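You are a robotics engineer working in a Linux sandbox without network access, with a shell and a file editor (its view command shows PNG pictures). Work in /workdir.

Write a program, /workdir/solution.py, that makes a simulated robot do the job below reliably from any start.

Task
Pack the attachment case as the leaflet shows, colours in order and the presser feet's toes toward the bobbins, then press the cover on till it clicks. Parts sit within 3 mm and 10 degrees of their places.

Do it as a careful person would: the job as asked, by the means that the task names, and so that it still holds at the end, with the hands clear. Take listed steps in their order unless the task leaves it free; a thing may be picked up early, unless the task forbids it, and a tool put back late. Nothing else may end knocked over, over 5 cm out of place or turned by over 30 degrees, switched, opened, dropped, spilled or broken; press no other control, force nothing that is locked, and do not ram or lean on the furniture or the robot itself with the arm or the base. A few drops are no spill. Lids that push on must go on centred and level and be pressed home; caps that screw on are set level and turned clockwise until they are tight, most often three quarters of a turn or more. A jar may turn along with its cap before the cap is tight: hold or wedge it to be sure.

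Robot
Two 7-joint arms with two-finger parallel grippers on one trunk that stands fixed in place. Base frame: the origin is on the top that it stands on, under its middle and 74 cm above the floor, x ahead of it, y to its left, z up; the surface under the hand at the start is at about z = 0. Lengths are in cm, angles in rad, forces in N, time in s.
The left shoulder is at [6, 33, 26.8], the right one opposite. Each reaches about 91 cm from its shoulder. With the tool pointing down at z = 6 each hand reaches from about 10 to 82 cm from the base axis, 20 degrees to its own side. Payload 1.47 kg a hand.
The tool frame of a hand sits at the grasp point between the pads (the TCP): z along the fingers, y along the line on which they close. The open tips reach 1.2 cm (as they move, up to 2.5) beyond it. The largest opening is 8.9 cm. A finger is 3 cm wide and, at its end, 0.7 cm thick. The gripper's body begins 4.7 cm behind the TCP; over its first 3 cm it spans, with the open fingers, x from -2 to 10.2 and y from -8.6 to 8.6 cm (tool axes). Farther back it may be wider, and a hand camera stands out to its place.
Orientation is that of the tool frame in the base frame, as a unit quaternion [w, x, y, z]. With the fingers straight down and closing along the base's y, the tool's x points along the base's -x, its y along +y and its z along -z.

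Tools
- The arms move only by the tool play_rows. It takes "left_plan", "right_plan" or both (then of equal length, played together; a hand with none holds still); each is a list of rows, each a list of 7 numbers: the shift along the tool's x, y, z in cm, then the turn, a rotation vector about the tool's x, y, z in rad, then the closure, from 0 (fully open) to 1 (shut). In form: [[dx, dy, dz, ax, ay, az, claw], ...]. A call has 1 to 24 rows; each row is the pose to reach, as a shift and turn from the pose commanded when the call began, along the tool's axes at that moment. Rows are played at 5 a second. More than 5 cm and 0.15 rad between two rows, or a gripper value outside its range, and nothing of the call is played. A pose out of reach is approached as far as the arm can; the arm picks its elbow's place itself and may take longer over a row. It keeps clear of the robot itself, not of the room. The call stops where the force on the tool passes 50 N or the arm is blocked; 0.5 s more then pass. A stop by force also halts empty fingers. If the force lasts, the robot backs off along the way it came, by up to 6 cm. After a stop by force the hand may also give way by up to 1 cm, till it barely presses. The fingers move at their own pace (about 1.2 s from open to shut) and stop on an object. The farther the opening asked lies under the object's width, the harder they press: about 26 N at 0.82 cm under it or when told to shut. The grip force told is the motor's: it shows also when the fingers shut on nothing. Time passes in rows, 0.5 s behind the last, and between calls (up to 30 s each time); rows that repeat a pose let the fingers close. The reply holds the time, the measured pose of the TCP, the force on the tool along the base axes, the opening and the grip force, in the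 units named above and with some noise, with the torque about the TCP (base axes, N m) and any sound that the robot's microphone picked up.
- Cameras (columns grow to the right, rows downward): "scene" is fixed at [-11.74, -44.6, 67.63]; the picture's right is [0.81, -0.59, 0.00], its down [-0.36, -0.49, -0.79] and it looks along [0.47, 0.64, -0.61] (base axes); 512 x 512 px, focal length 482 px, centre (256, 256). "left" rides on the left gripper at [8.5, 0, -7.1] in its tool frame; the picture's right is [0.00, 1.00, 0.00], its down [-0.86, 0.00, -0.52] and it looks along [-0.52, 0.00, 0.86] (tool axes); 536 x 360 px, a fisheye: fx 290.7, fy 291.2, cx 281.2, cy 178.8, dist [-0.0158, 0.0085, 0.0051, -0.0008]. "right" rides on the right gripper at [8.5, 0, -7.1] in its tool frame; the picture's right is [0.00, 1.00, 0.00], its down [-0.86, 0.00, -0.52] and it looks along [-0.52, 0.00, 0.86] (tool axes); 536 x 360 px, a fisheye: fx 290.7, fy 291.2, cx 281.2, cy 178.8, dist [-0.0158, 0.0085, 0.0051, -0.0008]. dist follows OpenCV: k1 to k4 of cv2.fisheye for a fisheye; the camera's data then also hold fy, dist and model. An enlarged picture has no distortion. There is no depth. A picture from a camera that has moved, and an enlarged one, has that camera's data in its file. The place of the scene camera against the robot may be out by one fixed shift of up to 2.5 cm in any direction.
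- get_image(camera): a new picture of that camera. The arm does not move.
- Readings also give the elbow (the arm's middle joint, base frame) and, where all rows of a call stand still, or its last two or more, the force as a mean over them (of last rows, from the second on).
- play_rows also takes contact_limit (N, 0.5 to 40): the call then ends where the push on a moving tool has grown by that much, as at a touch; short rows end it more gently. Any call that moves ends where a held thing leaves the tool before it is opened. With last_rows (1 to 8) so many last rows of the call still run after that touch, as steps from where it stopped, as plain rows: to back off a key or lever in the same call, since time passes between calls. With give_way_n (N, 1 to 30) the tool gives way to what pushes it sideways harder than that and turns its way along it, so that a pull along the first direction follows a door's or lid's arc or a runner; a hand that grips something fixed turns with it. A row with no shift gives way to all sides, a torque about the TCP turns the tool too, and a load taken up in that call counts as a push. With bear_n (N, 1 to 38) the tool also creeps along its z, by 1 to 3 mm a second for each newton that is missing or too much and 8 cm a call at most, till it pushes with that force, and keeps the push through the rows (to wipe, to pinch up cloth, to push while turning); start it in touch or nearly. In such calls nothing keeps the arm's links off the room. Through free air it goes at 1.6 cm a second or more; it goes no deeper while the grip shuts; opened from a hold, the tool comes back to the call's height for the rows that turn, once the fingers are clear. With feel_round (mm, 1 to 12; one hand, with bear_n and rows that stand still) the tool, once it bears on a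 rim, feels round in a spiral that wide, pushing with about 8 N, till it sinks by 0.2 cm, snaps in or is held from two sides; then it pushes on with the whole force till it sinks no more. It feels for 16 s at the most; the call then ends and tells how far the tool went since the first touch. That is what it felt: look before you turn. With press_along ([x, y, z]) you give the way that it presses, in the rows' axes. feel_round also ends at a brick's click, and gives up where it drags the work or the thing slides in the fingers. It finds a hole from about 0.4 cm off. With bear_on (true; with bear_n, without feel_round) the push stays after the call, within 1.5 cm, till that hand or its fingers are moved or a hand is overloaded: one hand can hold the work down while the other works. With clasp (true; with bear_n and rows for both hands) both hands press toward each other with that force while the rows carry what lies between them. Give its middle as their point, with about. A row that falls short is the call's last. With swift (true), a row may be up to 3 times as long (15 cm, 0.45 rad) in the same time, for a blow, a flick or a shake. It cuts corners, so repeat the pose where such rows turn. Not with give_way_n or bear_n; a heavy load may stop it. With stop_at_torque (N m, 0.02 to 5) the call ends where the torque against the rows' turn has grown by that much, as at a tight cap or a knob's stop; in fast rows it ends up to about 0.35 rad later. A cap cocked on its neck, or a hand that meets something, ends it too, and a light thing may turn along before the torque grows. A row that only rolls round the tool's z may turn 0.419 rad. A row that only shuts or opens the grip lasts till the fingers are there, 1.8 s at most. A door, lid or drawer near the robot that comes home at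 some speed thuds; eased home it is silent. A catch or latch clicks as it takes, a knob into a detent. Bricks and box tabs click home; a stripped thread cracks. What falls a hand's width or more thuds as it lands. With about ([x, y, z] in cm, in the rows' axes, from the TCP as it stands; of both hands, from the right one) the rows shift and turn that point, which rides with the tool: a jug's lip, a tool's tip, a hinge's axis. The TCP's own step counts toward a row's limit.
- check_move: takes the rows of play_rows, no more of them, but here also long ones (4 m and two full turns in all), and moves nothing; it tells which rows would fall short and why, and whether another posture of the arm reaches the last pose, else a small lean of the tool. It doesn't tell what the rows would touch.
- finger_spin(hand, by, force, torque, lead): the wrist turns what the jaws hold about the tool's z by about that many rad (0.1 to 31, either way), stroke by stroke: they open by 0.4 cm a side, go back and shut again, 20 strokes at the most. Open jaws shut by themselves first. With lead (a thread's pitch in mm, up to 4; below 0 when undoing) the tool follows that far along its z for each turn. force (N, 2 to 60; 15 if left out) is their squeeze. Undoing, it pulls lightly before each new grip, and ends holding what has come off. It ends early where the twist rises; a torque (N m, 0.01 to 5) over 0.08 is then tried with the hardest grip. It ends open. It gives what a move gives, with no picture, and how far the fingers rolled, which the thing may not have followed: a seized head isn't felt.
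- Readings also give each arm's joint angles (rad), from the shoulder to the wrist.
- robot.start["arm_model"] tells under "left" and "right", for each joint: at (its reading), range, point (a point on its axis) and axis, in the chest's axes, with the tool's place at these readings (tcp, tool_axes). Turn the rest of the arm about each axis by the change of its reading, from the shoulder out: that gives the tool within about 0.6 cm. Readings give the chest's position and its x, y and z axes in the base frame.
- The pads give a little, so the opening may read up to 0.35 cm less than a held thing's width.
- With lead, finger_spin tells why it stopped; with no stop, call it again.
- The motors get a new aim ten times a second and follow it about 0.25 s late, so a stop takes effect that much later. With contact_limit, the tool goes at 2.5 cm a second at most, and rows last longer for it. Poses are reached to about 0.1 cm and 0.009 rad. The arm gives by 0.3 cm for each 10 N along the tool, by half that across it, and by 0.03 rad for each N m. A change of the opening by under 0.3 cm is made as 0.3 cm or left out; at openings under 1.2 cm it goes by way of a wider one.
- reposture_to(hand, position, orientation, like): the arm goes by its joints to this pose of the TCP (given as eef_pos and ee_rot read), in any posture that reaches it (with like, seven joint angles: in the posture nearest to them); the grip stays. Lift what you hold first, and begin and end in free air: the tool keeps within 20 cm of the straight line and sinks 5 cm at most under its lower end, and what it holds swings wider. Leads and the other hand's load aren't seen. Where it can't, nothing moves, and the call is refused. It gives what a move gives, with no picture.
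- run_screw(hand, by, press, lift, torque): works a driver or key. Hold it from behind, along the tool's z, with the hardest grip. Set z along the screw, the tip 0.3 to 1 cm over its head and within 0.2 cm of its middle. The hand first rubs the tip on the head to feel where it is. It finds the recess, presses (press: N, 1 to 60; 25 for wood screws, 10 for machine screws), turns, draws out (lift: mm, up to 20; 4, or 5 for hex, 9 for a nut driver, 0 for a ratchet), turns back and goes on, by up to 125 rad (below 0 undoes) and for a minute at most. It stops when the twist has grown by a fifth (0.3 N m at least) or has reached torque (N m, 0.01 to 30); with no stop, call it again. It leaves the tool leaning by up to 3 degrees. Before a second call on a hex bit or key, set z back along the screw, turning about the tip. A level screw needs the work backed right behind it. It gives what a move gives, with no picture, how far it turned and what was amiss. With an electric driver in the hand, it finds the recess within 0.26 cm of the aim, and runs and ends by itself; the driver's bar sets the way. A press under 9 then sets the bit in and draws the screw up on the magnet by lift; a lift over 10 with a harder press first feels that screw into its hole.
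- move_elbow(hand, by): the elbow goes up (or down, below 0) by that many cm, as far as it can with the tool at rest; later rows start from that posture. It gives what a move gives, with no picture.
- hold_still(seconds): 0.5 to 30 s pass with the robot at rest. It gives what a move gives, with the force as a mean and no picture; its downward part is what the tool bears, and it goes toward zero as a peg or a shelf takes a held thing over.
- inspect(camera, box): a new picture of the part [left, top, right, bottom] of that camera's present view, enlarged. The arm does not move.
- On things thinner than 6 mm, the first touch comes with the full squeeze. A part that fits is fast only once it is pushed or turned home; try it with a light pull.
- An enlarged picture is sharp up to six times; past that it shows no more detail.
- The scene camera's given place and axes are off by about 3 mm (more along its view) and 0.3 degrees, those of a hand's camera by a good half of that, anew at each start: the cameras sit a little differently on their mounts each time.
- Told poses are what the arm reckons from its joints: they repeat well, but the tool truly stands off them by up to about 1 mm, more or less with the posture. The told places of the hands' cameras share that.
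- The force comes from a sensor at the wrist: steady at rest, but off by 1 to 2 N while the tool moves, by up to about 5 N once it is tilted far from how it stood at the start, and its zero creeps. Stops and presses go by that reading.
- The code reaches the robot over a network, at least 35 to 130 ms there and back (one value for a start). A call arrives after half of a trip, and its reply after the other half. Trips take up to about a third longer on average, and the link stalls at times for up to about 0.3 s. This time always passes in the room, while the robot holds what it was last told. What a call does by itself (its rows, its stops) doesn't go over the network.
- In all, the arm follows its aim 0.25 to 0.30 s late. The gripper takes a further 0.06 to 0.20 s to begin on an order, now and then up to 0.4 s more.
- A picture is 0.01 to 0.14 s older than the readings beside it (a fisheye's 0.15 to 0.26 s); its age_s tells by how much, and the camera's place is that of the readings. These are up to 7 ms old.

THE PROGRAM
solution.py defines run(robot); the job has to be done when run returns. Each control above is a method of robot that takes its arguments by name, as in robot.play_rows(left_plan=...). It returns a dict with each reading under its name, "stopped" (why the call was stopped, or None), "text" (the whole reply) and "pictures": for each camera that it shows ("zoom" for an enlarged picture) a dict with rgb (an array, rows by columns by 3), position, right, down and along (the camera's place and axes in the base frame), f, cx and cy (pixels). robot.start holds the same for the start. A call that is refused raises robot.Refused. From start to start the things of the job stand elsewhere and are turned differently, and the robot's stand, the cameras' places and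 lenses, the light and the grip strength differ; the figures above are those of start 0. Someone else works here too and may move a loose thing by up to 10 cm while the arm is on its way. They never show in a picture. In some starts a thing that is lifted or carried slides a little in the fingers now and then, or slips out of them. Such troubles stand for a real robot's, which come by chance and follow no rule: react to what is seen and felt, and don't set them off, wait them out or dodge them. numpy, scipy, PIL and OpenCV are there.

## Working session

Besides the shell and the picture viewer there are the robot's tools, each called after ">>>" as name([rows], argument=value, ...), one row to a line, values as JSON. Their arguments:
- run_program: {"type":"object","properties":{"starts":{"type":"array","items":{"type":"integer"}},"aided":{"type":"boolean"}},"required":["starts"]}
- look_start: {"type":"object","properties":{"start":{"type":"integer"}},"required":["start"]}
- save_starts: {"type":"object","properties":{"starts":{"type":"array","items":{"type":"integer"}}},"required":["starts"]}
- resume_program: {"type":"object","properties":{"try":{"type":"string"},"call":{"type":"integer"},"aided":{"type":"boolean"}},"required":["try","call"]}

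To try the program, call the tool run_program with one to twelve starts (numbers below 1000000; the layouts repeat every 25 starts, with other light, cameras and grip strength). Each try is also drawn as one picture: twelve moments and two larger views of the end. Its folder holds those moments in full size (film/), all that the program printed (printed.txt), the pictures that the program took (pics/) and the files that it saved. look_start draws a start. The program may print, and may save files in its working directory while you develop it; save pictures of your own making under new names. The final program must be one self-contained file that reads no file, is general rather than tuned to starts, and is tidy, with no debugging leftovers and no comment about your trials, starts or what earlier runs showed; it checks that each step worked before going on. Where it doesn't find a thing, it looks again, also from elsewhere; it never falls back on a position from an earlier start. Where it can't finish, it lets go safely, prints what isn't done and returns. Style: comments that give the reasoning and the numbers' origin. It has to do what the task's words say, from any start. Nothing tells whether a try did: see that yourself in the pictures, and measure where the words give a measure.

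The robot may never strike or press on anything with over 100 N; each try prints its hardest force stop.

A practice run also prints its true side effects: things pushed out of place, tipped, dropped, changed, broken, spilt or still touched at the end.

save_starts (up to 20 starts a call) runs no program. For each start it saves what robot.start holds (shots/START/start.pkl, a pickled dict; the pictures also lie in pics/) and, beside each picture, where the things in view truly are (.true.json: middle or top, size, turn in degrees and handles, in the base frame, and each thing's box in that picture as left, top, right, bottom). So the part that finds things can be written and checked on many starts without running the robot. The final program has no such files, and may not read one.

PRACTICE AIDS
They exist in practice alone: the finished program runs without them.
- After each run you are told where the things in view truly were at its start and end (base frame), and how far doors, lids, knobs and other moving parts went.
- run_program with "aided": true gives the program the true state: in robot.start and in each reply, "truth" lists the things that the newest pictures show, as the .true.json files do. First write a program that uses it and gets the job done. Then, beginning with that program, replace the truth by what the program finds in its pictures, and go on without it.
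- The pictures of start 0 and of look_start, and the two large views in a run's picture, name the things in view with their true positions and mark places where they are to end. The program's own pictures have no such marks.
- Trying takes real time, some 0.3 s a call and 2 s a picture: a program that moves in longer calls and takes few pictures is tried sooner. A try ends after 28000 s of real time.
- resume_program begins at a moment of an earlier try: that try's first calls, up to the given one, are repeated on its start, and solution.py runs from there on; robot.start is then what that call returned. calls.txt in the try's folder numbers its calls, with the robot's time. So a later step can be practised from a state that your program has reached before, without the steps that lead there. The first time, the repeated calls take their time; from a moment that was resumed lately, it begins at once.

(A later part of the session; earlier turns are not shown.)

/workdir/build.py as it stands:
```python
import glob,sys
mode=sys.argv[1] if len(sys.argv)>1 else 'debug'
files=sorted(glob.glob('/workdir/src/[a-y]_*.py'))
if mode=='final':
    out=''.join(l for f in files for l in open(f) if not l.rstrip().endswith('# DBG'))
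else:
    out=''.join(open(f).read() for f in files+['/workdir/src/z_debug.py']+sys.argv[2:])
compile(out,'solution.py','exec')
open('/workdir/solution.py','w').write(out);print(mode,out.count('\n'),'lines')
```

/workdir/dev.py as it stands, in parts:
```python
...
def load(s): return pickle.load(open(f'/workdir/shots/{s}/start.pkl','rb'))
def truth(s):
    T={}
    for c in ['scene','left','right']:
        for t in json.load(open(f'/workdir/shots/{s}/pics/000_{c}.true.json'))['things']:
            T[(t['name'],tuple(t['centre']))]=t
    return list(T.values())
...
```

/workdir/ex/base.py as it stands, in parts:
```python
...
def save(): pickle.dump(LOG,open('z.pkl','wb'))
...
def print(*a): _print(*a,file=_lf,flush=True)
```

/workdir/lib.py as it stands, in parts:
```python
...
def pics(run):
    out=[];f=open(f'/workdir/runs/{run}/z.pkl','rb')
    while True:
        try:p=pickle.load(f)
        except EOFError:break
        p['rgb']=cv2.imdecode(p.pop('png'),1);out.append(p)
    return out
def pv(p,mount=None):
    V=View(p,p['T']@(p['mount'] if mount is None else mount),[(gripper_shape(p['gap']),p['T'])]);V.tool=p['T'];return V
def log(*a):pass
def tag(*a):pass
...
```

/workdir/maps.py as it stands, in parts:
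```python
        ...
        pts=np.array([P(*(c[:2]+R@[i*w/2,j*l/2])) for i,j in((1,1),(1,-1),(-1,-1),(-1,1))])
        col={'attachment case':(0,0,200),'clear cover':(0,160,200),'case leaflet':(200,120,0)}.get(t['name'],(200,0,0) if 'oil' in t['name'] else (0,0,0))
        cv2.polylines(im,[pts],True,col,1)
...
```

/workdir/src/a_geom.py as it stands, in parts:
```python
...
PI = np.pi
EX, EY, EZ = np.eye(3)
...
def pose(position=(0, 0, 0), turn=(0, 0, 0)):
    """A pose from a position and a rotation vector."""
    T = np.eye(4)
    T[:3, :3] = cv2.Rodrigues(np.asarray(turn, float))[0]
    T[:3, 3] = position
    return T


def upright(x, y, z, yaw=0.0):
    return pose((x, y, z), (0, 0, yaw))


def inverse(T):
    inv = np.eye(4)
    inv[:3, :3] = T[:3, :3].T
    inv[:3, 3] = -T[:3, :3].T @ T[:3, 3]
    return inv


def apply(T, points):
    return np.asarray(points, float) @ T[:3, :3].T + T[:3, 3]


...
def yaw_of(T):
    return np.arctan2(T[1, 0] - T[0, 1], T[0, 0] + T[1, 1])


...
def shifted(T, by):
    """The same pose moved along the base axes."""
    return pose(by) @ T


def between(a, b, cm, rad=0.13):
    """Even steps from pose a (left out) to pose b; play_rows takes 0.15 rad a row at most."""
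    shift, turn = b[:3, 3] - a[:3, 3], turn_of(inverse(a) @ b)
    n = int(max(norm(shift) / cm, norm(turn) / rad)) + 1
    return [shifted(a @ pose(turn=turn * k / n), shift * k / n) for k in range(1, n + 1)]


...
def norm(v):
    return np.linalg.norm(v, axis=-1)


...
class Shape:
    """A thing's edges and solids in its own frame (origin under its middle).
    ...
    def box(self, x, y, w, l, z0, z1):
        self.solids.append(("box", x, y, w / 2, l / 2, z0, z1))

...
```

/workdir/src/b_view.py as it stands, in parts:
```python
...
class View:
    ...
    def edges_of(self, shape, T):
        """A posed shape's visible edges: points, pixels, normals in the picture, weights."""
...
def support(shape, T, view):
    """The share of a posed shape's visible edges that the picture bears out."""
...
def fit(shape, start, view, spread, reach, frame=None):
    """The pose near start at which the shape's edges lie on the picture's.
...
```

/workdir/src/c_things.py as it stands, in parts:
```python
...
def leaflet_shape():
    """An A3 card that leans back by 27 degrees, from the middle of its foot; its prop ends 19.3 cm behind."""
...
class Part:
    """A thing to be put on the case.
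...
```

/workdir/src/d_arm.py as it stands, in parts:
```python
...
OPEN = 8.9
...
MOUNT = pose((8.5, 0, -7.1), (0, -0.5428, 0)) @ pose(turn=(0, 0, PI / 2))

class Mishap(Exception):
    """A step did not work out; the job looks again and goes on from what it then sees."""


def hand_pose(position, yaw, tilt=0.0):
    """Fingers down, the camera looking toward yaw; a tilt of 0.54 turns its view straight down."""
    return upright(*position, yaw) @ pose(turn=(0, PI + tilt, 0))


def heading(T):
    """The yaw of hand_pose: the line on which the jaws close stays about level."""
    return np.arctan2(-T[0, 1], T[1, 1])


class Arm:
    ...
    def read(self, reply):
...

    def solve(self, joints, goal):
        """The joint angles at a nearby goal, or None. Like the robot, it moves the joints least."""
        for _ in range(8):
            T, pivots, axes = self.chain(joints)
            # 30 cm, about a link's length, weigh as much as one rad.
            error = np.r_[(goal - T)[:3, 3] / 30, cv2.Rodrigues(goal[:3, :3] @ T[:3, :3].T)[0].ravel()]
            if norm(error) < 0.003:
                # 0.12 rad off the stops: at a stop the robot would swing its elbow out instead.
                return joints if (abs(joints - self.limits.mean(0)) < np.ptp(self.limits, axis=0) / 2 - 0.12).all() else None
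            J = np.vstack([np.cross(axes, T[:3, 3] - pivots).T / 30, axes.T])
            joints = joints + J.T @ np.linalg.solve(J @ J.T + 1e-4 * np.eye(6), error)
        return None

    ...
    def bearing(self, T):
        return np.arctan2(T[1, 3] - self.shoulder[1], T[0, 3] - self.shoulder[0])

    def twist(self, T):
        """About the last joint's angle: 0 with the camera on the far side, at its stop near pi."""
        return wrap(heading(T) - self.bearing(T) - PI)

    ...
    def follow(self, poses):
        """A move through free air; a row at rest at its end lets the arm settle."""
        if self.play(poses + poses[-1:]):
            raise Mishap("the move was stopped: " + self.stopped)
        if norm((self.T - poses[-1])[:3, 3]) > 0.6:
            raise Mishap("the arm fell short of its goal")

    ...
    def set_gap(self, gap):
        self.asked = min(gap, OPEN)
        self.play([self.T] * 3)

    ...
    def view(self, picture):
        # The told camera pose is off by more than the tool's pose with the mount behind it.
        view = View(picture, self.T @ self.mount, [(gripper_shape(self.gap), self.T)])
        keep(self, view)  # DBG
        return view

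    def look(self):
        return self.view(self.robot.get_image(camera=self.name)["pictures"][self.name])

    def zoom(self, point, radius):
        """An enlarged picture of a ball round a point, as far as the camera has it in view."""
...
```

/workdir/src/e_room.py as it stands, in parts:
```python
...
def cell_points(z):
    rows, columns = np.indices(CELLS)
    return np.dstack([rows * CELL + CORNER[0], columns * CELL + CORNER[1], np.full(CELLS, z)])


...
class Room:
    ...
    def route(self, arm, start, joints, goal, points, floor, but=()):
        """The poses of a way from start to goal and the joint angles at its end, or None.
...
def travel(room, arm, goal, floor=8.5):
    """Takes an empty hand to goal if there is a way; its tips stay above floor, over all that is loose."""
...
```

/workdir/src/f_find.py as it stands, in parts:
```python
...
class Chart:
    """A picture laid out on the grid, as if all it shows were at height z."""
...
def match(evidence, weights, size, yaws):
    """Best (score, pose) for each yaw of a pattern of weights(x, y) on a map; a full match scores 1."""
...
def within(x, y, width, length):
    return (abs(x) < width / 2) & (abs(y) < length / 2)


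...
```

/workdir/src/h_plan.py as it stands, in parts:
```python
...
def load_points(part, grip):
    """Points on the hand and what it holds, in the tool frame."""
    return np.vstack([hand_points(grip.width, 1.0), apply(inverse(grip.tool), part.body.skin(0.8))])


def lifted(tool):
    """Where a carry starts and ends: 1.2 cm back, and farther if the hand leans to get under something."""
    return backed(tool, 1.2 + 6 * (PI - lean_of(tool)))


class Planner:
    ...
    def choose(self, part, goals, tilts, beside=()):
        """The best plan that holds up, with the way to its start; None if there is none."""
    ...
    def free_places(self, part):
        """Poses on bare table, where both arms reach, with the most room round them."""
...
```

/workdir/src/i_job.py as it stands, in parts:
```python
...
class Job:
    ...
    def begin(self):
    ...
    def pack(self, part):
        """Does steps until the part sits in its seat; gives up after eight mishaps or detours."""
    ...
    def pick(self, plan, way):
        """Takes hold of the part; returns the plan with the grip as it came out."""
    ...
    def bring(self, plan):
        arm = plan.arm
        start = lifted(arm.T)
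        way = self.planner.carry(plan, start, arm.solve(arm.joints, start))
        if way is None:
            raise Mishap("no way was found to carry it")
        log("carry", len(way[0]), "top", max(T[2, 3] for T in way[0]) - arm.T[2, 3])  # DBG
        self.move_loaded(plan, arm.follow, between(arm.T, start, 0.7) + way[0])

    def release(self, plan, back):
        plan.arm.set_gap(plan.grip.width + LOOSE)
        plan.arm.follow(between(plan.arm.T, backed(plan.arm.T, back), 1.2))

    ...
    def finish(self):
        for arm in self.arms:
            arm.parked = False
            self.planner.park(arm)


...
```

```bash
cd /workdir; for s in 1 2; do grep -E "option|check|parked|survey|mount|leaflet|MISHAP|probe" runs/015_start$s/log.txt | cut -c1-200 | awk '!s[$0]++'|head -40; done; python - <<'E'
from lib import *
s=load(1); print(s['arm_model']['left']['range'], s['arm_model']['right']['range'])
for r in ('015_start1','015_start2'):
    P=pics(r)
    for p in P[-8:]: print(p['n'],p['arm'],p['q'],p['tag'] if isinstance(p['tag'],str) else p['tag'][:2])
E
```

```text
  37.6 leaflet 0.8335356 [52.  28.5] -90.00000000000001
  37.6 leaflet fit [52.477 27.59 ] -89.76932425925027
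  37.6 leaflet 0.674555 [ 33.  -50.5] -90.00000000000001
  37.6 leaflet fit [ 33.286 -50.484] -90.02316564203498
  37.6 survey 4 [-inf -75.] [72. 86.] 
  42.9 parked right -0.6 [-0.073 -0.293 -0.438  1.932 -0.127  1.478  0.117]
  56.3 mount 4 [-0.009  0.037  0.088  0.001 -0.    -0.001 36.051 23.447 -0.025 -1.573] [1.673 1.022 0.161 0.206 0.171 0.596]
  56.3 option left red bobbin cost 2.3 w 2.1 lean 0.00 twists 0.21 0.60 None
  56.3 option left red bobbin cost 2.4 w 2.1 lean 0.00 twists 0.73 1.13 None
  56.3 option left red bobbin cost 2.4 w 2.1 lean 0.00 twists -0.31 0.08 None
  56.3 option left red bobbin cost 2.5 w 2.1 lean 0.00 twists 1.26 1.65 None
  56.3 option left red bobbin cost 2.6 w 2.1 lean 0.00 twists -0.84 -0.45 None
  56.3 option left red bobbin cost 2.7 w 2.1 lean 0.00 twists 0.21 -0.97 None
  56.3 option left red bobbin cost 2.7 w 2.1 lean 0.00 twists -1.36 -0.97 None
  56.3 option left red bobbin cost 2.8 w 2.1 lean 0.00 twists 0.73 -0.45 None
  56.3 option left red bobbin cost 2.8 w 2.1 lean 0.00 twists -0.31 -1.49 None
  56.3 option left red bobbin cost 2.8 w 2.1 lean 0.00 twists 1.78 2.17 None
  56.3 option left red bobbin cost 2.9 w 2.1 lean 0.00 twists -1.88 -1.49 None
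  56.3 option left red bobbin cost 2.9 w 2.1 lean 0.00 twists 1.26 0.08 None
  56.3 option left red bobbin cost 3.0 w 2.1 lean 0.00 twists -0.84 -2.02 None
  56.3 option left red bobbin cost 3.1 w 2.1 lean 0.00 twists 1.78 0.60 None
  56.3 option left red bobbin cost 3.5 w 2.1 lean 0.00 twists -1.36 0.60 None
  56.3 option left red bobbin cost 3.7 w 2.1 lean 0.00 twists 2.31 1.13 None
  56.3 option left red bobbin cost 3.7 w 2.1 lean 0.00 twists -1.88 0.08 None
  56.3 option left red bobbin cost 4.5 w 2.1 lean 0.00 twists 2.31 -0.45 None
  56.3 option left red bobbin cost 8.4 w 2.1 lean 0.00 twists -2.41 -2.02 None
  56.3 option left red bobbin cost 9.2 w 2.1 lean 0.00 twists -2.41 -0.45 None
  56.3 option left red bobbin cost 11.4 w 2.1 lean 0.00 twists 2.83 1.65 None
  56.3 option left red bobbin cost 12.2 w 2.1 lean 0.00 twists 2.83 0.08 None
  67.9 parked left 1.0 [-0.789 -0.262 -0.178  1.93  -0.045  1.473  0.04 ]
  84.4 mount 4 [-0.028  0.061  0.011  0.001  0.001 -0.001 36.027 23.451 -0.003 -1.571] [1.167 0.781 1.026 0.975 0.488 0.4  ]
  84.4 option right red bobbin cost 2.9 w 2.1 lean 0.00 twists -1.97 -1.72 30
 107.2 probe red bobbin short -0.01 side [-0.05   0.027] [-0.3 -0.2  0.7]
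 119.5 parked right -0.6 [-2.307  0.691  2.155  1.899 -0.562  1.651  0.52 ]
 119.5 option left yellow bobbin cost 2.5 w 2.1 lean 0.00 twists -0.77 -1.36 33
 142.8 probe yellow bobbin short 0.08 side [ 0.029 -0.026] [-0.1  0.4  0.3]
 145.7 option left green bobbin cost 1.7 w 2.1 lean 0.00 twists -0.69 -1.23 None
 145.7 option left green bobbin cost 2.3 w 2.1 lean 0.00 twists -2.26 -1.23 None
 145.7 option left green bobbin cost 2.4 w 2.1 lean 0.00 twists 0.88 1.91 None
 145.7 option left green bobbin cost 2.7 w 2.1 lean 0.00 twists -0.69 1.91 None
  38.0 leaflet 0.86498785 [50.5 26. ] -90.00000000000001
  38.0 leaflet fit [51.041 25.114] -90.49166775204858
  38.0 leaflet 0.69902915 [ 33.5 -51.5] -90.00000000000001
  38.0 leaflet fit [ 33.39  -52.031] -90.12186806829743
  38.0 survey 4 [ -inf -83.5] [71.5 85.5] 
  44.3 parked right -1.0 [ 0.19  -0.508 -0.904  1.918 -0.391  1.555  0.36 ]
  58.7 mount 4 [-0.019  0.026  0.118 -0.    -0.002 -0.002 35.963 23.5    0.005 -1.57 ] [0.357 0.396 0.359 0.642 0.387 0.394]
  58.7 option left red bobbin cost 0.5 w 2.1 lean 0.00 twists 0.48 1.13 20
  82.4 probe red bobbin short 0.05 side [-0.011 -0.001] [0.2 0.4 0.6]
  85.5 option left yellow bobbin cost 2.7 w 2.1 lean 0.00 twists -2.50 -1.35 36
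 110.3 probe yellow bobbin short 0.07 side [ 0.05  -0.023] [ 0.  -0.1  0.1]
 113.2 option left green bobbin cost 0.4 w 2.1 lean 0.00 twists -0.79 -1.22 19
 134.1 probe green bobbin short 0.03 side [ 0.039 -0.02 ] [0.1 0.4 0.6]
 137.0 option left blue bobbin cost 0.5 w 2.1 lean 0.00 twists -0.55 -1.10 14
 156.6 probe blue bobbin short 0.09 side [ 0.019 -0.034] [0.2 0.3 0.7]
 159.7 option left zip foot cost 0.4 w 1.0 lean 0.00 twists -1.90 -1.54 13
 177.6 probe zip foot short -0.01 side [0.001 0.054] [ 0.1 -0.1  0.4]
 180.5 option left gliding foot cost 1.0 w 1.0 lean 0.00 twists -1.96 -1.42 12
 197.5 probe gliding foot short 0.00 side [-0.011 -0.023] [0.  0.  0.8]
 200.6 option left hemming foot cost 2.9 w 1.0 lean 0.00 twists 0.41 -1.30 16
 219.5 probe hemming foot short -0.05 side [ 0.061 -0.054] [-0.4  0.7  0.6]
 222.4 option left bobbin case cost 1.4 w 2.3 lean 0.00 twists 0.04 -0.99 None
 222.4 option left bobbin case cost 1.6 w 2.3 lean 0.00 twists 0.56 -0.46 None
 222.4 option left bobbin case cost 1.7 w 2.3 lean 0.00 twists -0.49 -1.51 11
 240.0 parked left 1.0 [ 0.052 -0.429 -0.826  1.922 -0.311  1.524  0.293]
 241.2 parked right -1.0 [ 0.185 -0.501 -0.901  1.916 -0.386  1.55   0.358]
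[[-3.05433, 3.05433], [-2.02458, 2.05949], [-3.05433, 3.05433], [-0.05236, 3.15905], [-3.05433, 3.05433], [-1.65806, 3.10669], [-3.05433, 3.05433]] [[-3.05433, 3.05433], [-2.02458, 2.05949], [-3.05433, 3.05433], [-0.05236, 3.15905], [-3.05433, 3.05433], [-1.65806, 3.10669], [-3.05433, 3.05433]]
32 right [-1.63  -1.056  2.51   1.019  0.585  1.23   1.475] ('seat', 'red bobbin')
33 right [-1.63  -1.056  2.51   1.019  0.585  1.23   1.475] ('held', 'red bobbin')
34 right [-1.611 -1.059  2.48   1.012  0.597  1.241  1.471] ('after', 'red bobbin')
35 left [ 0.293  0.421  0.531  2.04  -0.3    0.757 -0.565] ('pick', 'yellow bobbin')
36 left [-0.044 -0.442  0.314  2.951  0.223  0.63  -1.517] ('seat', 'yellow bobbin')
37 left [-0.044 -0.442  0.314  2.951  0.223  0.63  -1.517] ('held', 'yellow bobbin')
38 left [-0.028 -0.466  0.293  2.953  0.229  0.646 -1.52 ] ('after', 'yellow bobbin')
39 left [ 0.403 -0.735  0.642  3.063  0.602  0.808  2.03 ] ('pick', 'green bobbin')
48 left [ 1.068 -0.431 -1.007  2.779 -0.581  0.693 -0.995] ('seat', 'gliding foot')
49 left [ 1.068 -0.431 -1.007  2.779 -0.581  0.693 -0.995] ('held', 'gliding foot')
50 left [ 1.051 -0.443 -0.981  2.772 -0.576  0.717 -0.997] ('after', 'gliding foot')
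51 left [ 1.433  0.302 -0.541  2.18   0.229  0.717  0.244] ('pick', 'hemming foot')
52 left [ 1.005 -0.325 -0.803  2.775 -0.398  0.639 -1.016] ('seat', 'hemming foot')
53 left [ 1.005 -0.325 -0.803  2.775 -0.398  0.639 -1.016] ('held', 'hemming foot')
54 left [ 0.995 -0.337 -0.789  2.766 -0.387  0.658 -1.025] ('after', 'hemming foot')
55 left [ 1.223 -0.534 -0.236  3.009 -0.192  0.668 -0.353] ('pick', 'bobbin case')
```

```bash
cd /workdir; cat dev.py | head -40; ls shots | tr '\n' ' '; cat > t_leaf.py <<'E'
from lib import *
import sys
P=pics(sys.argv[1]); S=[p for p in P if p['tag']=='survey' and p.get('model')=='fisheye'][:4]
ims=[np.clip(p['rgb']*1.5,0,255).astype(np.uint8) for p in S]
from PIL import Image
Image.fromarray(np.vstack([np.hstack(ims[:2]),np.hstack(ims[2:4])])).save('v/a.png')
for p in S: print(p['arm'],p['T'][:3,3],heading(p['T']))
E
python t_leaf.py 015_start3
```

```text
import pickle,json,numpy as np,cv2
def load(s): return pickle.load(open(f'/workdir/shots/{s}/start.pkl','rb'))
def truth(s):
    T={}
    for c in ['scene','left','right']:
        for t in json.load(open(f'/workdir/shots/{s}/pics/000_{c}.true.json'))['things']:
            T[(t['name'],tuple(t['centre']))]=t
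    return list(T.values())
def project(p,X):
    X=np.asarray(X,float)
    d=X-np.asarray(p['position'])
    x=d@np.asarray(p['right']);y=d@np.asarray(p['down']);z=d@np.asarray(p['along'])
    if p.get('model')=='fisheye':
        r=np.hypot(x,y)+1e-12; th=np.arctan2(r,z); k=p['dist']; t2=th*th
        td=th*(1+t2*(k[0]+t2*(k[1]+t2*(k[2]+t2*k[3]))))
        return np.stack([p['cx']+p['f']*td*x/r,p['cy']+p['fy']*td*y/r],-1)
    return np.stack([p['cx']+p['f']*x/z,p['cy']+p.get('fy',p['f'])*y/z],-1)
def sample(p,X):
    uv=project(p,X).astype(np.float32)
    return cv2.remap(p['rgb'],uv[...,0],uv[...,1],cv2.INTER_CUBIC)
def readpic(path):
    p=json.load(open(path.replace('.png','.json')))
    p={k:(np.array(v) if isinstance(v,list) else v) for k,v in p.items()}
    p['rgb']=cv2.imread(path)[...,::-1].copy()
    return p
def montage(ims,cols,path,size=None):
    if size: ims=[cv2.resize(i,size,interpolation=cv2.INTER_AREA) for i in ims]
    h=max(i.shape[0] for i in ims);w=max(i.shape[1] for i in ims)
    rows=(len(ims)+cols-1)//cols
    m=np.zeros((rows*h,cols*w,3),np.uint8)
    for k,i in enumerate(ims):
        if i.ndim==2: i=np.dstack([i]*3)
        m[k//cols*h:k//cols*h+i.shape[0],k%cols*w:k%cols*w+i.shape[1]]=i
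    cv2.imwrite(path,m[...,::-1])
0 1 10 11 12 13 14 15 16 17 18 19 2 20 21 22 23 24 3 4 5 6 7 8 9 left [45.63 -7.27 36.07] 3.1396023079070785
right [ 18.67 -70.93  36.01] 3.1374139299166557
right [ 34.02 -23.    36.  ] -3.1379327431298494
right [ 34.03 -22.99  36.05] -1.5718614605990051
```

View /workdir/v/a.png

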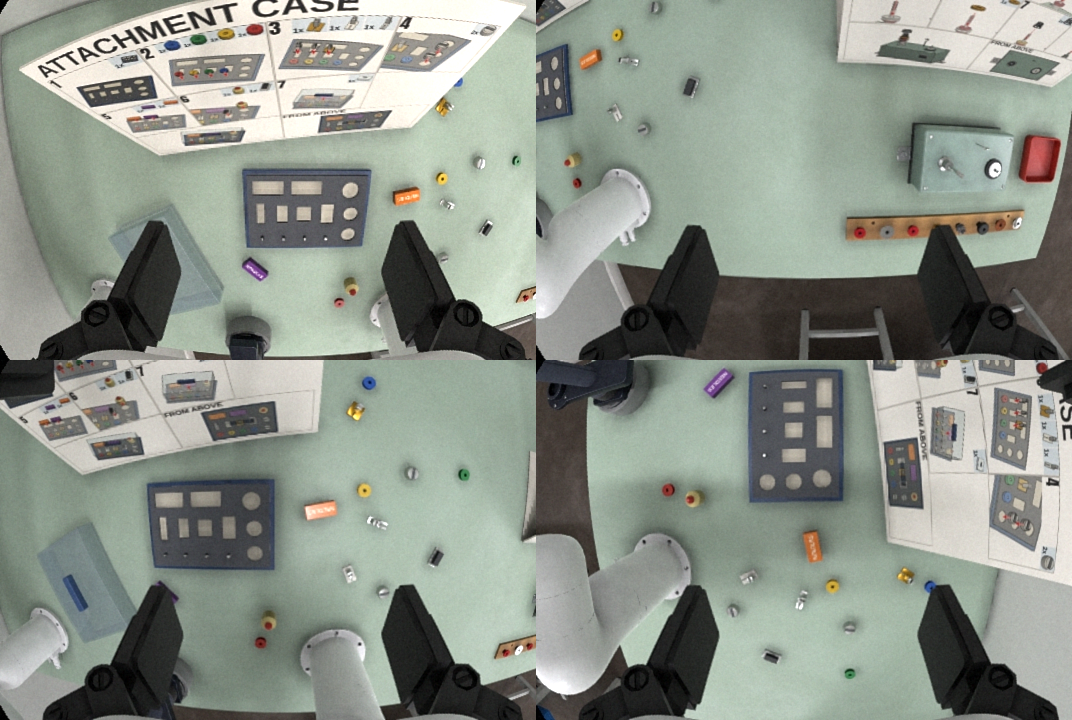

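```bash
cd /workdir; python - <<'E'
from lib import *
for t in truth(4)[:30]: print(t)
E
cat > t_leaf.py <<'E'
from lib import *
import sys,time
def spot2(charts, low, high):
    def weights(x, y):
        return (1.0 * within(x, y - 1.25, 42, 2) - within(x, y + 1.25, 42, 2)
                - 4.0 * within(abs(x) - 23, y - 1.25, 3, 2))
    paper = [c.seen & ~c.table & (c.tint[..., 2] > c.green[2] - 0.25) for c in charts]
    evidence = sum(1.0 * p - c.table for p, c in zip(paper, charts)) / np.maximum(sum(c.seen for c in charts), 1)
    evidence *= ((charts[0].points[..., :2] > low) & (charts[0].points[..., :2] < high)).all(-1)
    out=[]
    for k in range(6):
        score, T = match(evidence, weights, 26, np.arange(144) * PI / 72)[0]
        if score<0.4: break
        x,y,_=np.moveaxis(apply(inverse(T),cell_points(0)),-1,0)
        evidence[within(x,y,42,5)]=0
        for reach in (1.5, 0.6):
            for chart in charts:
                T = fit(leaflet_shape(), T, chart.view, (0.5, 0.3, 0.01, 1e-4, 1e-4, 0.01), reach)
        w=[c.view.edges_of(leaflet_shape(),T)[3].sum() for c in charts]
        s=[support(leaflet_shape(),fit(leaflet_shape(), T, c.view, (0.3, 0.3, 0.3, 0.005, 0.005, 0.005), 0.6),c.view) for c in charts]
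        print('   %.2f'%score,T[:2,3],'%.1f'%np.degrees(yaw_of(T)),'sup %.2f'%np.average(s,weights=np.array(w)+1e-6),np.array(s),np.array(w).round())
for r in sys.argv[1:]:
    n=int(r.split('start')[1])
    P=pics(r); S=[p for p in P if p['tag']=='survey' and p.get('model')=='fisheye'][:4]
    tr={t['name']:t for t in truth(n)}
    c=tr['attachment case']['centre']
    print(r,[(t['centre'],t.get('turned_deg')) for k,t in tr.items() if 'leaflet' in k])
    spot2([Chart(pv(p)) for p in S],(-np.inf,c[1]-99),(c[0]+36,c[1]+62.5))
E
python t_leaf.py 015_start{1,2,3,4} 014_start0
```

```text
{'name': 'plastic bobbin', 'centre': [33.9, -25.1, 0.5], 'size': [2.1, 2.1, 0.9], 'yaw': 24.0, 'tilt': 0, 'foot_top_z': [0.0, 0.9], 'box': [267, 35, 284, 52]}
{'name': 'plastic bobbin', 'centre': [12.7, 4.4, 0.5], 'size': [2.1, 2.1, 0.9], 'yaw': -13.0, 'tilt': 0, 'foot_top_z': [0.0, 0.9], 'box': [473, -86, 502, -59]}
{'name': 'plastic bobbin', 'centre': [25.8, -3.2, 0.5], 'size': [2.1, 2.1, 0.9], 'yaw': 74.0, 'tilt': 0, 'foot_top_z': [0.0, 0.9], 'box': [431, -11, 452, 10]}
{'name': 'plastic bobbin', 'centre': [21.1, -9.1, 0.5], 'size': [2.1, 2.1, 0.9], 'yaw': 165.0, 'tilt': 0, 'foot_top_z': [0.0, 0.9], 'box': [391, -53, 415, -32]}
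{'name': 'bobbin case', 'centre': [38.6, -0.5, 0.7], 'size': [2.3, 2.3, 1.4], 'yaw': 42.0, 'tilt': 0, 'foot_top_z': [0.0, 1.4], 'box': [438, 81, 457, 100]}
{'name': 'bobbin case', 'centre': [13.8, 9.4, 0.7], 'size': [2.3, 2.3, 1.4], 'yaw': -132.0, 'tilt': 0, 'foot_top_z': [0.0, 1.4], 'box': [498, -70, 528, -39]}
{'name': 'zip foot', 'centre': [44.4, 2.8, 1.2], 'size': [1.1, 3.6, 2.4], 'yaw': -2.0, 'tilt': 0, 'foot_top_z': [0.0, 2.4], 'box': [446, 123, 471, 137]}
{'name': 'gliding foot', 'centre': [43.7, 24.9, 1.2], 'size': [1.6, 3.0, 2.4], 'yaw': -29.0, 'tilt': 0, 'foot_top_z': [0.0, 2.4], 'box': [537, 125, 553, 143]}
{'name': 'hemming foot', 'centre': [41.0, -9.5, 1.2], 'size': [2.2, 2.5, 2.4], 'yaw': -149.0, 'tilt': 0, 'foot_top_z': [0.0, 2.4], 'box': [377, 89, 400, 112]}
{'name': 'needle pack', 'centre': [48.7, -12.9, 0.8], 'size': [4.8, 2.2, 1.5], 'yaw': -1.0, 'tilt': 0, 'foot_top_z': [0.0, 1.5], 'box': [350, 134, 372, 169]}
{'name': 'needle pack', 'centre': [40.1, -23.6, 0.8], 'size': [4.8, 2.2, 1.5], 'yaw': -35.0, 'tilt': 0, 'foot_top_z': [0.0, 1.5], 'box': [270, 71, 306, 111]}
{'name': 'oil bottle', 'centre': [26.6, -10.7, 2.1], 'size': [2.6, 2.6, 4.2], 'yaw': 95.0, 'tilt': 0, 'foot_top_z': [0.0, 4.2], 'box': [377, -19, 408, 8]}
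{'name': 'seam guide', 'centre': [56.2, -4.4, 0.8], 'size': [1.9, 3.4, 1.6], 'yaw': -111.0, 'tilt': 0, 'foot_top_z': [0.0, 1.6], 'box': [393, 181, 412, 204]}
{'name': 'clear cover', 'centre': [30.4, 47.4, 3.5], 'size': [20.4, 14.0, 6.9], 'yaw': 42.0, 'tilt': 0, 'foot_top_z': [0.0, 6.9], 'box': [583, 49, 611, 145]}
{'name': 'case leaflet', 'centre': [56.9, 22.5, 13.3], 'size': [42.0, 19.3, 26.5], 'yaw': -90.0, 'tilt': 0, 'foot_top_z': [0.0, 26.5], 'box': [401, 144, 611, 368]}
{'name': 'attachment case', 'centre': [31.0, 18.5, 1.3], 'size': [21.0, 14.6, 2.5], 'yaw': -90.0, 'tilt': 0, 'foot_top_z': [0.0, 2.5], 'box': [467, -9, 597, 120]}
015_start1 [([61.9, 27.5, 13.3], None)]
   0.83 [52.477 27.59 ] -89.8 sup 0.90 [0.902 0.864 0.924 0.936] [60. 51. 34. 14.]
   0.67 [ 33.24 -51.22] -90.4 sup 0.39 [0.    0.439 0.484 0.204] [ 1. 43. 66. 43.]
   0.60 [ 31.373 -50.825] -91.2 sup 0.17 [0.    0.259 0.176 0.088] [ 2. 44. 66. 41.]
   0.60 [ 28.137 -50.882] -90.1 sup 0.13 [0.    0.099 0.146 0.125] [ 4. 17. 62. 38.]
   0.59 [ 25.323 -50.589] -90.8 sup 0.18 [0.127 0.228 0.24  0.076] [ 6. 15. 62. 37.]
   0.55 [ 55.125 -50.941] 107.4 sup 0.18 [0.    0.198 0.16  0.185] [ 0. 48. 65. 28.]
015_start2 [([60.6, 25.4, 13.3], None)]
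   0.86 [51.041 25.114] -90.5 sup 0.85 [0.804 0.834 0.885 0.979] [70. 47. 38. 16.]
   0.70 [ 33.399 -50.562] -90.0 sup 0.38 [0.092 0.398 0.479 0.274] [11. 51. 67. 43.]
   0.67 [59.159 54.956] -132.9 sup 0.53 [0.591 0.145 0.    0.   ] [46.  6.  1.  0.]
   0.63 [29.081 74.041] 172.5 sup 0.06 [0.064 0.    0.    0.   ] [15.  0.  0.  0.]
   0.61 [28.839 76.52 ] 172.5 sup 0.09 [0.089 0.    0.    0.   ] [12.  0.  0.  0.]
   0.61 [29.071 79.008] 172.5 sup 0.03 [0.033 0.    0.    0.   ] [7. 0. 0. 0.]
015_start3 [([52.8, -6.6, 13.3], None)]
   0.89 [49.421 27.692] -120.5 sup 0.49 [0.674 0.    0.251 0.   ] [61.  0. 46.  0.]
   0.72 [43.252 -7.49 ] -83.0 sup 0.68 [0.476 0.991 0.843 0.865] [117.  12.  66.  54.]
   0.61 [47.687 28.548] -119.0 sup 0.22 [0.217 0.    0.23  0.   ] [60.  0. 44.  0.]
   0.60 [44.388 30.147] -120.2 sup 0.06 [0.072 0.    0.055 0.   ] [18.  0. 41.  0.]
   0.60 [  2.745 -95.985] 90.2 sup 0.57 [0.    0.52  0.908 0.   ] [ 0. 76. 11.  0.]
   0.60 [ 28.333 -86.458] -90.2 sup 0.50 [0.    0.594 0.221 0.   ] [ 1. 58. 17.  0.]
015_start4 [([56.9, 22.5, 13.3], None)]
   0.90 [47.113 22.214] -90.1 sup 0.85 [0.87  0.761 0.869 0.897] [65. 44. 42. 22.]
   0.71 [ 28.056 -63.492] -89.7 sup 0.58 [0.    0.606 0.585 0.457] [ 0. 48. 47.  9.]
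   0.66 [ 47.485 -63.857] 90.2 sup 0.53 [0.    0.503 0.557 0.484] [ 0. 54. 49.  8.]
   0.63 [24.221 57.677] -137.7 sup 0.16 [0.331 0.063 0.077 0.   ] [8. 9. 5. 0.]
   0.60 [23.219 59.395] -137.3 sup 0.07 [0.185 0.027 0.    0.   ] [6. 7. 5. 0.]
   0.57 [44.064 24.526] -90.4 sup 0.27 [0.21  0.234 0.336 0.375] [71. 46. 45. 26.]
014_start0 [([62.3, 29.6, 13.3], None)]
   0.90 [52.502 29.387] -89.8 sup 0.86 [0.885 0.    0.805 0.892] [63.  0. 38. 34.]
   0.69 [ 33.06  -51.558] -90.1 sup 0.48 [0.    0.504 0.475 0.495] [ 2. 44. 57. 65.]
   0.65 [28.716 59.956] -94.6 sup 0.27 [0.308 0.    0.085 0.043] [60.  0.  6.  6.]
   0.64 [44.269 59.747] 85.2 sup 0.20 [0.21  0.    0.074 0.   ] [69.  0.  5.  2.]
   0.61 [46.346 59.453] 84.7 sup 0.10 [0.114 0.    0.    0.   ] [72.  0.  5.  2.]
   0.61 [26.375 59.99 ] -95.2 sup 0.08 [0.059 0.    0.193 0.049] [21.  0.  7.  7.]
```

```bash
cd /workdir; python - <<'E'
from lib import *
for n in range(25):
    for t in truth(n):
        if 'winder' in t['name'] and 'leaflet' in t['name']: print(n,t['centre'],t['size']);break
    else: continue
    break
def sub(f,a,b):
    s=open(f).read(); assert s.count(a)==1,(f,a,s.count(a)); open(f,'w').write(s.replace(a,b))
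sub('src/d_arm.py','''                # 0.12 rad off the stops: at a stop the robot would swing its elbow out instead.
                return joints if (abs(joints - self.limits.mean(0)) < np.ptp(self.limits, axis=0) / 2 - 0.12).all() else None
''','''                spare = np.ptp(self.limits, axis=0) / 2 - abs(joints - self.limits.mean(0))
                return joints if (spare > OFF_STOPS * caution).all() else None
''')
sub('src/d_arm.py','def solve(self, joints, goal):','def solve(self, joints, goal, caution=1.0):')
sub('src/d_arm.py','''

class Mishap''','''# Kept from the joints' stops (rad): at one the robot would swing its elbow out, except at the elbow's own.
OFF_STOPS = np.array([0.12, 0.12, 0.12, 0.06, 0.12, 0.12, 0.12])


class Mishap''')
sub('src/i_job.py','arm.solve(arm.joints, start))','arm.solve(arm.joints, start, 0))')
E
cat > ex/drops.py <<'E'

import traceback
_rng = np.random.default_rng(1)
def _truth(robot, arm):
    r = robot.get_image(camera=arm.name)
    return r.get("truth", [])
def run(robot):
    job = Job(robot)
    job.begin()
    rng = np.random.default_rng(int(abs(job.parts[0].T[0, 3]) * 1000))
    order = list(rng.permutation(13))
    for k, i in enumerate(order):
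        part = job.parts[i]
        try:
            if k < 4:
                job.pack(part); continue
            if part.T is None: continue
            on_case = k >= 9
            c = job.planner.choose(part, job.planner.free_places(part), (0,))
            if c is None: continue
            plan = job.pick(*c); arm = plan.arm
            if on_case:
                p = apply(job.case.T, (rng.uniform(-8, 8), rng.uniform(-5, 4), 0))
            else:
                p = plan.goal[:3, 3]
            goal = hand_pose((p[0], p[1], 9.5 if on_case else 6.0), arm.bearing(pose(p)) + PI + rng.uniform(-1, 1), rng.uniform(0.55, 0.9))
            s = lifted(arm.T)
            way = job.room.route(arm, s, arm.solve(arm.joints, s, 0), goal, load_points(part, plan.grip), 0, [part])
            if way is None:
                job.release(plan, 5); continue
            arm.follow(between(arm.T, s, 0.7) + way[0])
            arm.set_gap(OPEN); part.T = None
            for tw, tilt, d in ((0, 0.45, 30), (1.2, 0.2, 18)):
                T = hand_pose((0, 0, 0), arm.bearing(pose(p)) + PI + tw * (1 if arm.twist(arm.T) > 0 else -1), tilt)
                aim = apply(job.case.T, EZ) if on_case and not tw else p
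                T = shifted(T, aim - apply(T @ MOUNT, d * EZ))
                if not travel(job.room, arm, T): continue
                tr = _truth(robot, arm)
                key = part.name.split()[-1] if "bobbin case" != part.name else part.name
                cands = [t for t in tr if t["name"].endswith(key if "foot" not in key else part.name) and all(q.T is None or norm(q.T[:2, 3] - t["centre"][:2]) > 1 for q in job.parts)]
                if not cands: continue
                t = min(cands, key=lambda t: norm(np.array(t["centre"]) - p)); p = np.array(t["centre"])
                info = dict(i=int(i), name=part.name, truth=t, case=job.case.T, packed=[q.packed for q in job.parts], known=[q.T for q in job.parts], on_case=on_case)
                log("fell", part.name, on_case, t)
                tag(("whole", info)); arm.look()
                if on_case and not tw: tag(("case", info)); arm.zoom(apply(job.case.T, EZ), 13)
                tag(("fallen", info)); arm.zoom(p + rng.uniform(-0.6, 0.6, 3) * (1, 1, 0), 4.5)
            b = Part("x", part.shape, (0, 0, 0), 0, [], (0, 0, 0)); b.body = Shape(1); b.body.box(0, 0, 4, 4, 0, p[2] + 2); b.T = upright(p[0], p[1], 0); job.room.things.append(b)
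        except Exception: log(traceback.format_exc())
    job.finish()
E
python build.py debug ex/drops.py
```

```text
6 [32.9, -75.0, 13.3] [42.0, 19.3, 26.5]
debug 1684 lines
```

>>> run_program(starts=[2,5,10,13,16,18], aided=true)

```text
start 2: the program ran to its end; ended at 349 s after 217 calls; force stops 0; side effects: none; picture: runs/016_start2/film.png
truly, at the start (base frame, cm): plastic bobbin middle [38.4, -17.7, 0.5], turned 54.0 degrees; plastic bobbin middle [46.5, 2.9, 0.5], turned -109.0 degrees; plastic bobbin middle [46.7, -7.3, 0.5], turned -4.0 degrees; plastic bobbin middle [28.1, -2.8, 0.5], turned 155.0 degrees; bobbin case middle [43.5, -18.8, 0.7], turned 61.0 degrees; bobbin case middle [18.2, 12.1, 0.7], turned -58.0 degrees; zip foot middle [24.1, 5.8, 1.2], turned -164.0 degrees; gliding foot middle [43.2, 8.6, 1.2], turned -145.0 degrees; hemming foot middle [36.2, -5.1, 1.2], turned -29.0 degrees; needle pack middle [15.7, 6.0, 0.8], turned 152.0 degrees; needle pack middle [27.8, -19.4, 0.8], turned -168.0 degrees; oil bottle middle [23.0, -10.2, 2.1], turned 140.0 degrees; seam guide middle [56.6, -7.7, 0.8], turned 135.0 degrees; clear cover middle [32.0, 61.5, 3.5], turned -6.0 degrees; case leaflet middle [60.6, 25.4, 13.3], turned -91.0 degrees; attachment case middle [36.0, 23.5, 1.3], turned -90.0 degrees
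truly, at the end (base frame, cm):

start 5: the program ran to its end; ended at 98 s after 46 calls; force stops 0; side effects: none; picture: runs/016_start5/film.png
truly, at the start (base frame, cm): plastic bobbin middle [36.0, 9.6, 0.5], turned -140.0 degrees; plastic bobbin middle [20.2, -8.5, 0.5], turned 111.0 degrees; plastic bobbin middle [12.1, 16.9, 0.5], turned -33.0 degrees; plastic bobbin middle [19.4, -14.1, 0.5], turned -69.0 degrees; bobbin case middle [22.6, 4.1, 0.7], turned -24.0 degrees; bobbin case middle [12.3, -7.6, 0.7], turned -60.0 degrees; zip foot middle [46.0, -6.2, 1.2], turned 56.0 degrees; gliding foot middle [27.9, -12.0, 1.2], turned 78.0 degrees; hemming foot middle [14.5, 4.5, 1.2], turned -55.0 degrees; needle pack middle [51.8, -11.1, 0.8], turned 46.0 degrees; needle pack middle [41.5, 0.5, 0.8], turned 145.0 degrees; oil bottle middle [44.1, -18.0, 2.1], turned 164.0 degrees; seam guide middle [52.2, 1.1, 0.8], turned 157.0 degrees; clear cover middle [18.0, 56.0, 3.5], turned 24.0 degrees; case leaflet middle [56.4, 31.2, 13.3], turned -85.0 degrees; attachment case middle [31.0, 23.5, 1.3], turned -90.0 degrees
truly, at the end (base frame, cm): plastic bobbin middle [36.0, 9.6, 0.5], turned -140.0 degrees; plastic bobbin middle [20.2, -8.5, 0.5], turned 111.0 degrees; plastic bobbin middle [12.1, 16.9, 0.5], turned -33.0 degrees; plastic bobbin middle [19.4, -14.1, 0.5], turned -69.0 degrees; bobbin case middle [22.6, 4.1, 0.7], turned -24.0 degrees; bobbin case middle [12.3, -7.6, 0.7], turned -60.0 degrees; zip foot middle [46.0, -6.2, 1.2], turned 56.0 degrees; gliding foot middle [27.9, -12.0, 1.2], turned 78.0 degrees; hemming foot middle [14.5, 4.5, 1.2], turned -55.0 degrees; needle pack middle [51.8, -11.1, 0.8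], turned 46.0 degrees; needle pack middle [41.5, 0.5, 0.8], turned 145.0 degrees; oil bottle middle [44.1, -18.0, 2.1], turned 164.0 degrees; seam guide middle [52.2, 1.1, 0.8], turned 157.0 degrees; clear cover middle [18.0, 56.0, 3.5], turned 24.0 degrees; attachment case middle [31.0, 23.5, 1.3], turned -90.0 degrees; case leaflet middle [56.4, 31.2, 13.3], turned -85.0 degrees
oil bottle: no arm can take it where it lies
oil bottle: no arm can take it where it lies
oil bottle: no arm can take it where it lies
oil bottle: no arm can take it where it lies
oil bottle: no arm can take it where it lies
oil bottle: no arm can take it where it lies
oil bottle: no arm can take it where it lies
oil bottle: no arm can take it where it lies
hemming foot: no arm can take it where it lies
hemming foot: no arm can take it where it lies
hemming foot: no arm can take it where it lies
hemming foot: no arm can take it where it lies
hemming foot: no arm can take it where it lies
hemming foot: no arm can take it where it lies
hemming foot: no arm can take it where it lies
hemming foot: no arm can take it where it lies
red bobbin: no arm can take it where it lies
red bobbin: no arm can take it where it lies
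red bobbin: no arm can take it where it lies
red bobbin: no arm can take it where it lies
red bobbin: no arm can take it where it lies
red bobbin: no arm can take it where it lies
red bobbin: no arm can take it where it lies
red bobbin: no arm can take it where it lies
seam guide: no arm can take it where it lies
seam guide: no arm can take it where it lies
seam guide: no arm can take it where it lies
seam guide: no arm can take it where it lies
seam guide: no arm can take it where it lies
seam guide: no arm can take it where it lies
seam guide: no arm can take it where it lies
seam guide: no arm can take it where it lies

start 10: the program ran to its end; ended at 369 s after 255 calls; force stops 0; side effects: none; picture: runs/016_start10/film.png
truly, at the start (base frame, cm): plastic bobbin middle [31.0, 1.0, 0.5], turned -104.0 degrees; plastic bobbin middle [32.0, 5.3, 0.5], turned -160.0 degrees; plastic bobbin middle [37.1, 37.9, 0.5], turned 65.0 degrees; plastic bobbin middle [21.3, 22.6, 0.5], turned -83.0 degrees; bobbin case middle [15.2, 2.4, 0.7], turned 13.0 degrees; bobbin case middle [21.0, -3.5, 0.7], turned 45.0 degrees; zip foot middle [61.0, -12.2, 1.2], turned 80.0 degrees; gliding foot middle [48.1, 21.6, 1.2], turned -5.0 degrees; hemming foot middle [17.4, 18.1, 1.2], turned -138.0 degrees; needle pack middle [31.5, -6.6, 0.8], turned 36.0 degrees; needle pack middle [43.5, 7.8, 0.8], turned -50.0 degrees; oil bottle middle [55.4, -4.1, 2.1], turned -169.0 degrees; seam guide middle [17.8, 11.4, 0.8], turned -45.0 degrees; clear cover middle [26.4, 54.3, 3.5], turned -145.0 degrees; case leaflet middle [61.7, 24.4, 13.3], turned -93.0 degrees; attachment case middle [36.0, 23.5, 1.3], turned -90.0 degrees
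truly, at the end (base frame, cm): plastic bobbin middle [34.2, 32.3, 2.6], turned 66.0 degrees; plastic bobbin middle [36.6, 25.7, 2.1], turned -46.0 degrees; plastic bobbin middle [31.5, 23.8, 2.1], turned 66.0 degrees; plastic bobbin middle [31.5, 20.2, 2.1], turned -82.0 degrees; bobbin case middle [31.7, 16.1, 1.9], turned 91.0 degrees; bobbin case middle [21.0, -3.6, 0.7], turned 45.0 degrees; zip foot middle [37.0, 30.4, 2.1], turned -160.0 degrees; gliding foot middle [48.1, 21.6, 1.2], turned -5.0 degrees; hemming foot middle [44.4, -2.7, 1.2], turned -123.0 degrees; needle pack middle [40.4, 29.8, 2.0], turned 90.0 degrees; needle pack middle [35.0, -8.8, 0.8], turned 111.0 degrees; oil bottle middle [55.4, -4.1, 2.1], turned -169.0 degrees; seam guide middle [24.3, 14.9, 0.8], turned 0.0 degrees; clear cover middle [26.4, 54.3, 3.5], turned -145.0 degrees; attachment case middle [36.0, 23.5, 1.3], turned -90.0 degrees; case leaflet middle [61.7, 24.4, 13.3], turned -93.0 degrees

start 13: the program ran to its end; ended at 327 s after 191 calls; force stops 0; side effects: none; picture: runs/016_start13/film.png
truly, at the start (base frame, cm): plastic bobbin middle [48.0, -7.3, 0.5], turned 162.0 degrees; plastic bobbin middle [17.5, 3.8, 0.5], turned -122.0 degrees; plastic bobbin middle [38.4, -28.2, 0.5], turned 7.0 degrees; plastic bobbin middle [9.8, -3.5, 0.5], turned 162.0 degrees; bobbin case middle [53.1, -16.6, 0.7], turned 155.0 degrees; bobbin case middle [27.5, -4.1, 0.7], turned 145.0 degrees; zip foot middle [31.9, -11.3, 1.2], turned -2.0 degrees; gliding foot middle [45.8, -0.3, 1.2], turned 70.0 degrees; hemming foot middle [22.5, -4.9, 1.2], turned 170.0 degrees; needle pack middle [35.5, -2.8, 0.8], turned 142.0 degrees; needle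 pack middle [23.8, -17.9, 0.8], turned 74.0 degrees; oil bottle middle [17.6, 8.1, 2.1], turned 0.0 degrees; seam guide middle [15.3, 14.4, 0.8], turned 19.0 degrees; clear cover middle [24.1, 46.0, 3.5], turned -49.0 degrees; case leaflet middle [55.0, 25.2, 13.3], turned -83.0 degrees; attachment case middle [31.0, 18.5, 1.3], turned -90.0 degrees
truly, at the end (base frame, cm): plastic bobbin middle [26.5, 26.0, 2.1], turned 161.0 degrees; plastic bobbin middle [17.6, 3.7, 0.5], turned -123.0 degrees; plastic bobbin middle [38.4, -28.2, 0.5], turned 7.0 degrees; plastic bobbin middle [9.8, -3.5, 0.5], turned 162.0 degrees; bobbin case middle [30.6, 11.2, 1.9], turned -90.0 degrees; bobbin case middle [27.5, -4.1, 0.7], turned 145.0 degrees; zip foot middle [29.4, -15.7, 0.5], turned -130.0 degrees; gliding foot middle [45.7, -0.3, 1.2], turned 71.0 degrees; hemming foot middle [22.5, -4.9, 1.2], turned 170.0 degrees; needle pack middle [35.5, -2.8, 0.8], turned 142.0 degrees; needle pack middle [35.5, 18.7, 2.0], turned 90.0 degrees; oil bottle middle [17.6, 8.1, 2.1], turned 0.0 degrees; seam guide middle [30.8, 15.2, 2.0], turned -90.0 degrees; clear cover middle [24.1, 46.0, 3.5], turned -49.0 degrees; attachment case middle [31.0, 18.5, 1.3], turned -90.0 degrees

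start 16: the program ran to its end; ended at 385 s after 289 calls; force stops 0; side effects: none; picture: runs/016_start16/film.png
truly, at the start (base frame, cm): plastic bobbin middle [38.5, -10.8, 0.5], turned 128.0 degrees; plastic bobbin middle [50.3, -7.5, 0.5], turned -37.0 degrees; plastic bobbin middle [49.5, -20.7, 0.5], turned -88.0 degrees; plastic bobbin middle [25.1, -7.8, 0.5], turned -136.0 degrees; bobbin case middle [36.7, -16.3, 0.7], turned 68.0 degrees; bobbin case middle [8.1, -14.2, 0.7], turned 77.0 degrees; zip foot middle [47.5, -13.0, 1.2], turned -58.0 degrees; gliding foot middle [42.1, 26.3, 1.2], turned -176.0 degrees; hemming foot middle [31.3, -19.4, 1.2], turned -155.0 degrees; needle pack middle [42.6, 20.0, 0.8], turned 110.0 degrees; needle pack middle [30.8, 2.1, 0.8], turned 5.0 degrees; oil bottle middle [32.1, -7.9, 2.1], turned 177.0 degrees; seam guide middle [16.7, -9.4, 0.8], turned -142.0 degrees; clear cover middle [25.0, 46.6, 3.5], turned -57.0 degrees; case leaflet middle [57.8, 19.6, 13.3], turned -91.0 degrees; attachment case middle [31.0, 18.5, 1.3], turned -90.0 degrees
truly, at the end (base frame, cm): plastic bobbin middle [32.9, 23.7, 2.1], turned -75.0 degrees; plastic bobbin middle [50.3, -7.5, 0.5], turned -37.0 degrees; plastic bobbin middle [26.5, 18.8, 2.1], turned 9.0 degrees; plastic bobbin middle [31.3, 14.5, 1.9], turned -114.0 degrees; bobbin case middle [21.4, 6.3, 0.7], turned -68.0 degrees; bobbin case middle [26.7, 11.1, 1.9], turned 90.0 degrees; zip foot middle [30.8, 26.2, 2.4], turned -90.0 degrees; gliding foot middle [17.7, 29.1, 0.6], turned 63.0 degrees; hemming foot middle [42.8, -20.0, 0.8], turned 47.0 degrees; needle pack middle [35.4, 24.9, 2.0], turned 89.0 degrees; needle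 pack middle [40.8, 3.0, 0.8], turned 36.0 degrees; oil bottle middle [32.8, -4.1, 2.1], turned -77.0 degrees; seam guide middle [22.0, 25.0, 0.8], turned 133.0 degrees; clear cover middle [25.0, 46.6, 3.5], turned -57.0 degrees; winder leaflet middle [39.1, -63.1, 13.3], turned -93.0 degrees

start 18: the program ran to its end; ended at 305 s after 220 calls; force stops 0; side effects: none; picture: runs/016_start18/film.png
truly, at the start (base frame, cm): plastic bobbin middle [46.0, -4.3, 0.5], turned -85.0 degrees; plastic bobbin middle [25.6, -8.4, 0.5], turned 131.0 degrees; plastic bobbin middle [32.7, 4.2, 0.5], turned -164.0 degrees; plastic bobbin middle [22.7, 6.4, 0.5], turned 150.0 degrees; bobbin case middle [54.4, -10.4, 0.7], turned -119.0 degrees; bobbin case middle [31.1, -19.0, 0.7], turned -13.0 degrees; zip foot middle [35.6, -10.9, 1.2], turned 106.0 degrees; gliding foot middle [66.3, -13.3, 1.2], turned -144.0 degrees; hemming foot middle [49.7, 3.2, 1.2], turned 85.0 degrees; needle pack middle [39.6, 5.7, 0.8], turned 122.0 degrees; needle pack middle [27.4, -2.4, 0.8], turned 180.0 degrees; oil bottle middle [47.1, 15.3, 2.1], turned -169.0 degrees; seam guide middle [15.9, -3.9, 0.8], turned 150.0 degrees; clear cover middle [26.4, 50.7, 3.5], turned 69.0 degrees; attachment case middle [36.0, 23.5, 1.3], turned -90.0 degrees; case leaflet middle [62.3, 29.4, 13.3], turned -91.0 degrees
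truly, at the end (base frame, cm): plastic bobbin middle [50.1, 16.0, 0.5], turned -179.0 degrees; plastic bobbin middle [31.5, 27.4, 2.1], turned -138.0 degrees; plastic bobbin middle [31.5, 23.8, 2.1], turned -71.0 degrees; plastic bobbin middle [22.7, 6.5, 0.5], turned 150.0 degrees; bobbin case middle [31.7, 16.1, 1.9], turned -90.0 degrees; bobbin case middle [34.2, -25.3, 0.7], turned -74.0 degrees; zip foot middle [36.9, -6.6, 0.5], turned -4.0 degrees; gliding foot middle [66.3, -13.3, 1.2], turned -144.0 degrees; hemming foot middle [49.7, 3.2, 1.2], turned 85.0 degrees; needle pack middle [40.5, 29.8, 2.0], turned 90.0 degrees; needle pack middle [25.8, -7.6, 0.8], turned 109.0 degrees; oil bottle middle [36.7, 8.9, 1.3], turned -142.0 degrees; seam guide middle [15.8, -3.9, 0.8], turned 150.0 degrees; clear cover middle [26.4, 50.7, 3.5], turned 69.0 degrees; attachment case middle [36.0, 23.5, 1.3], turned -90.0 degrees; winder leaflet middle [42.9, -60.0, 13.3], turned -90.0 degrees
```

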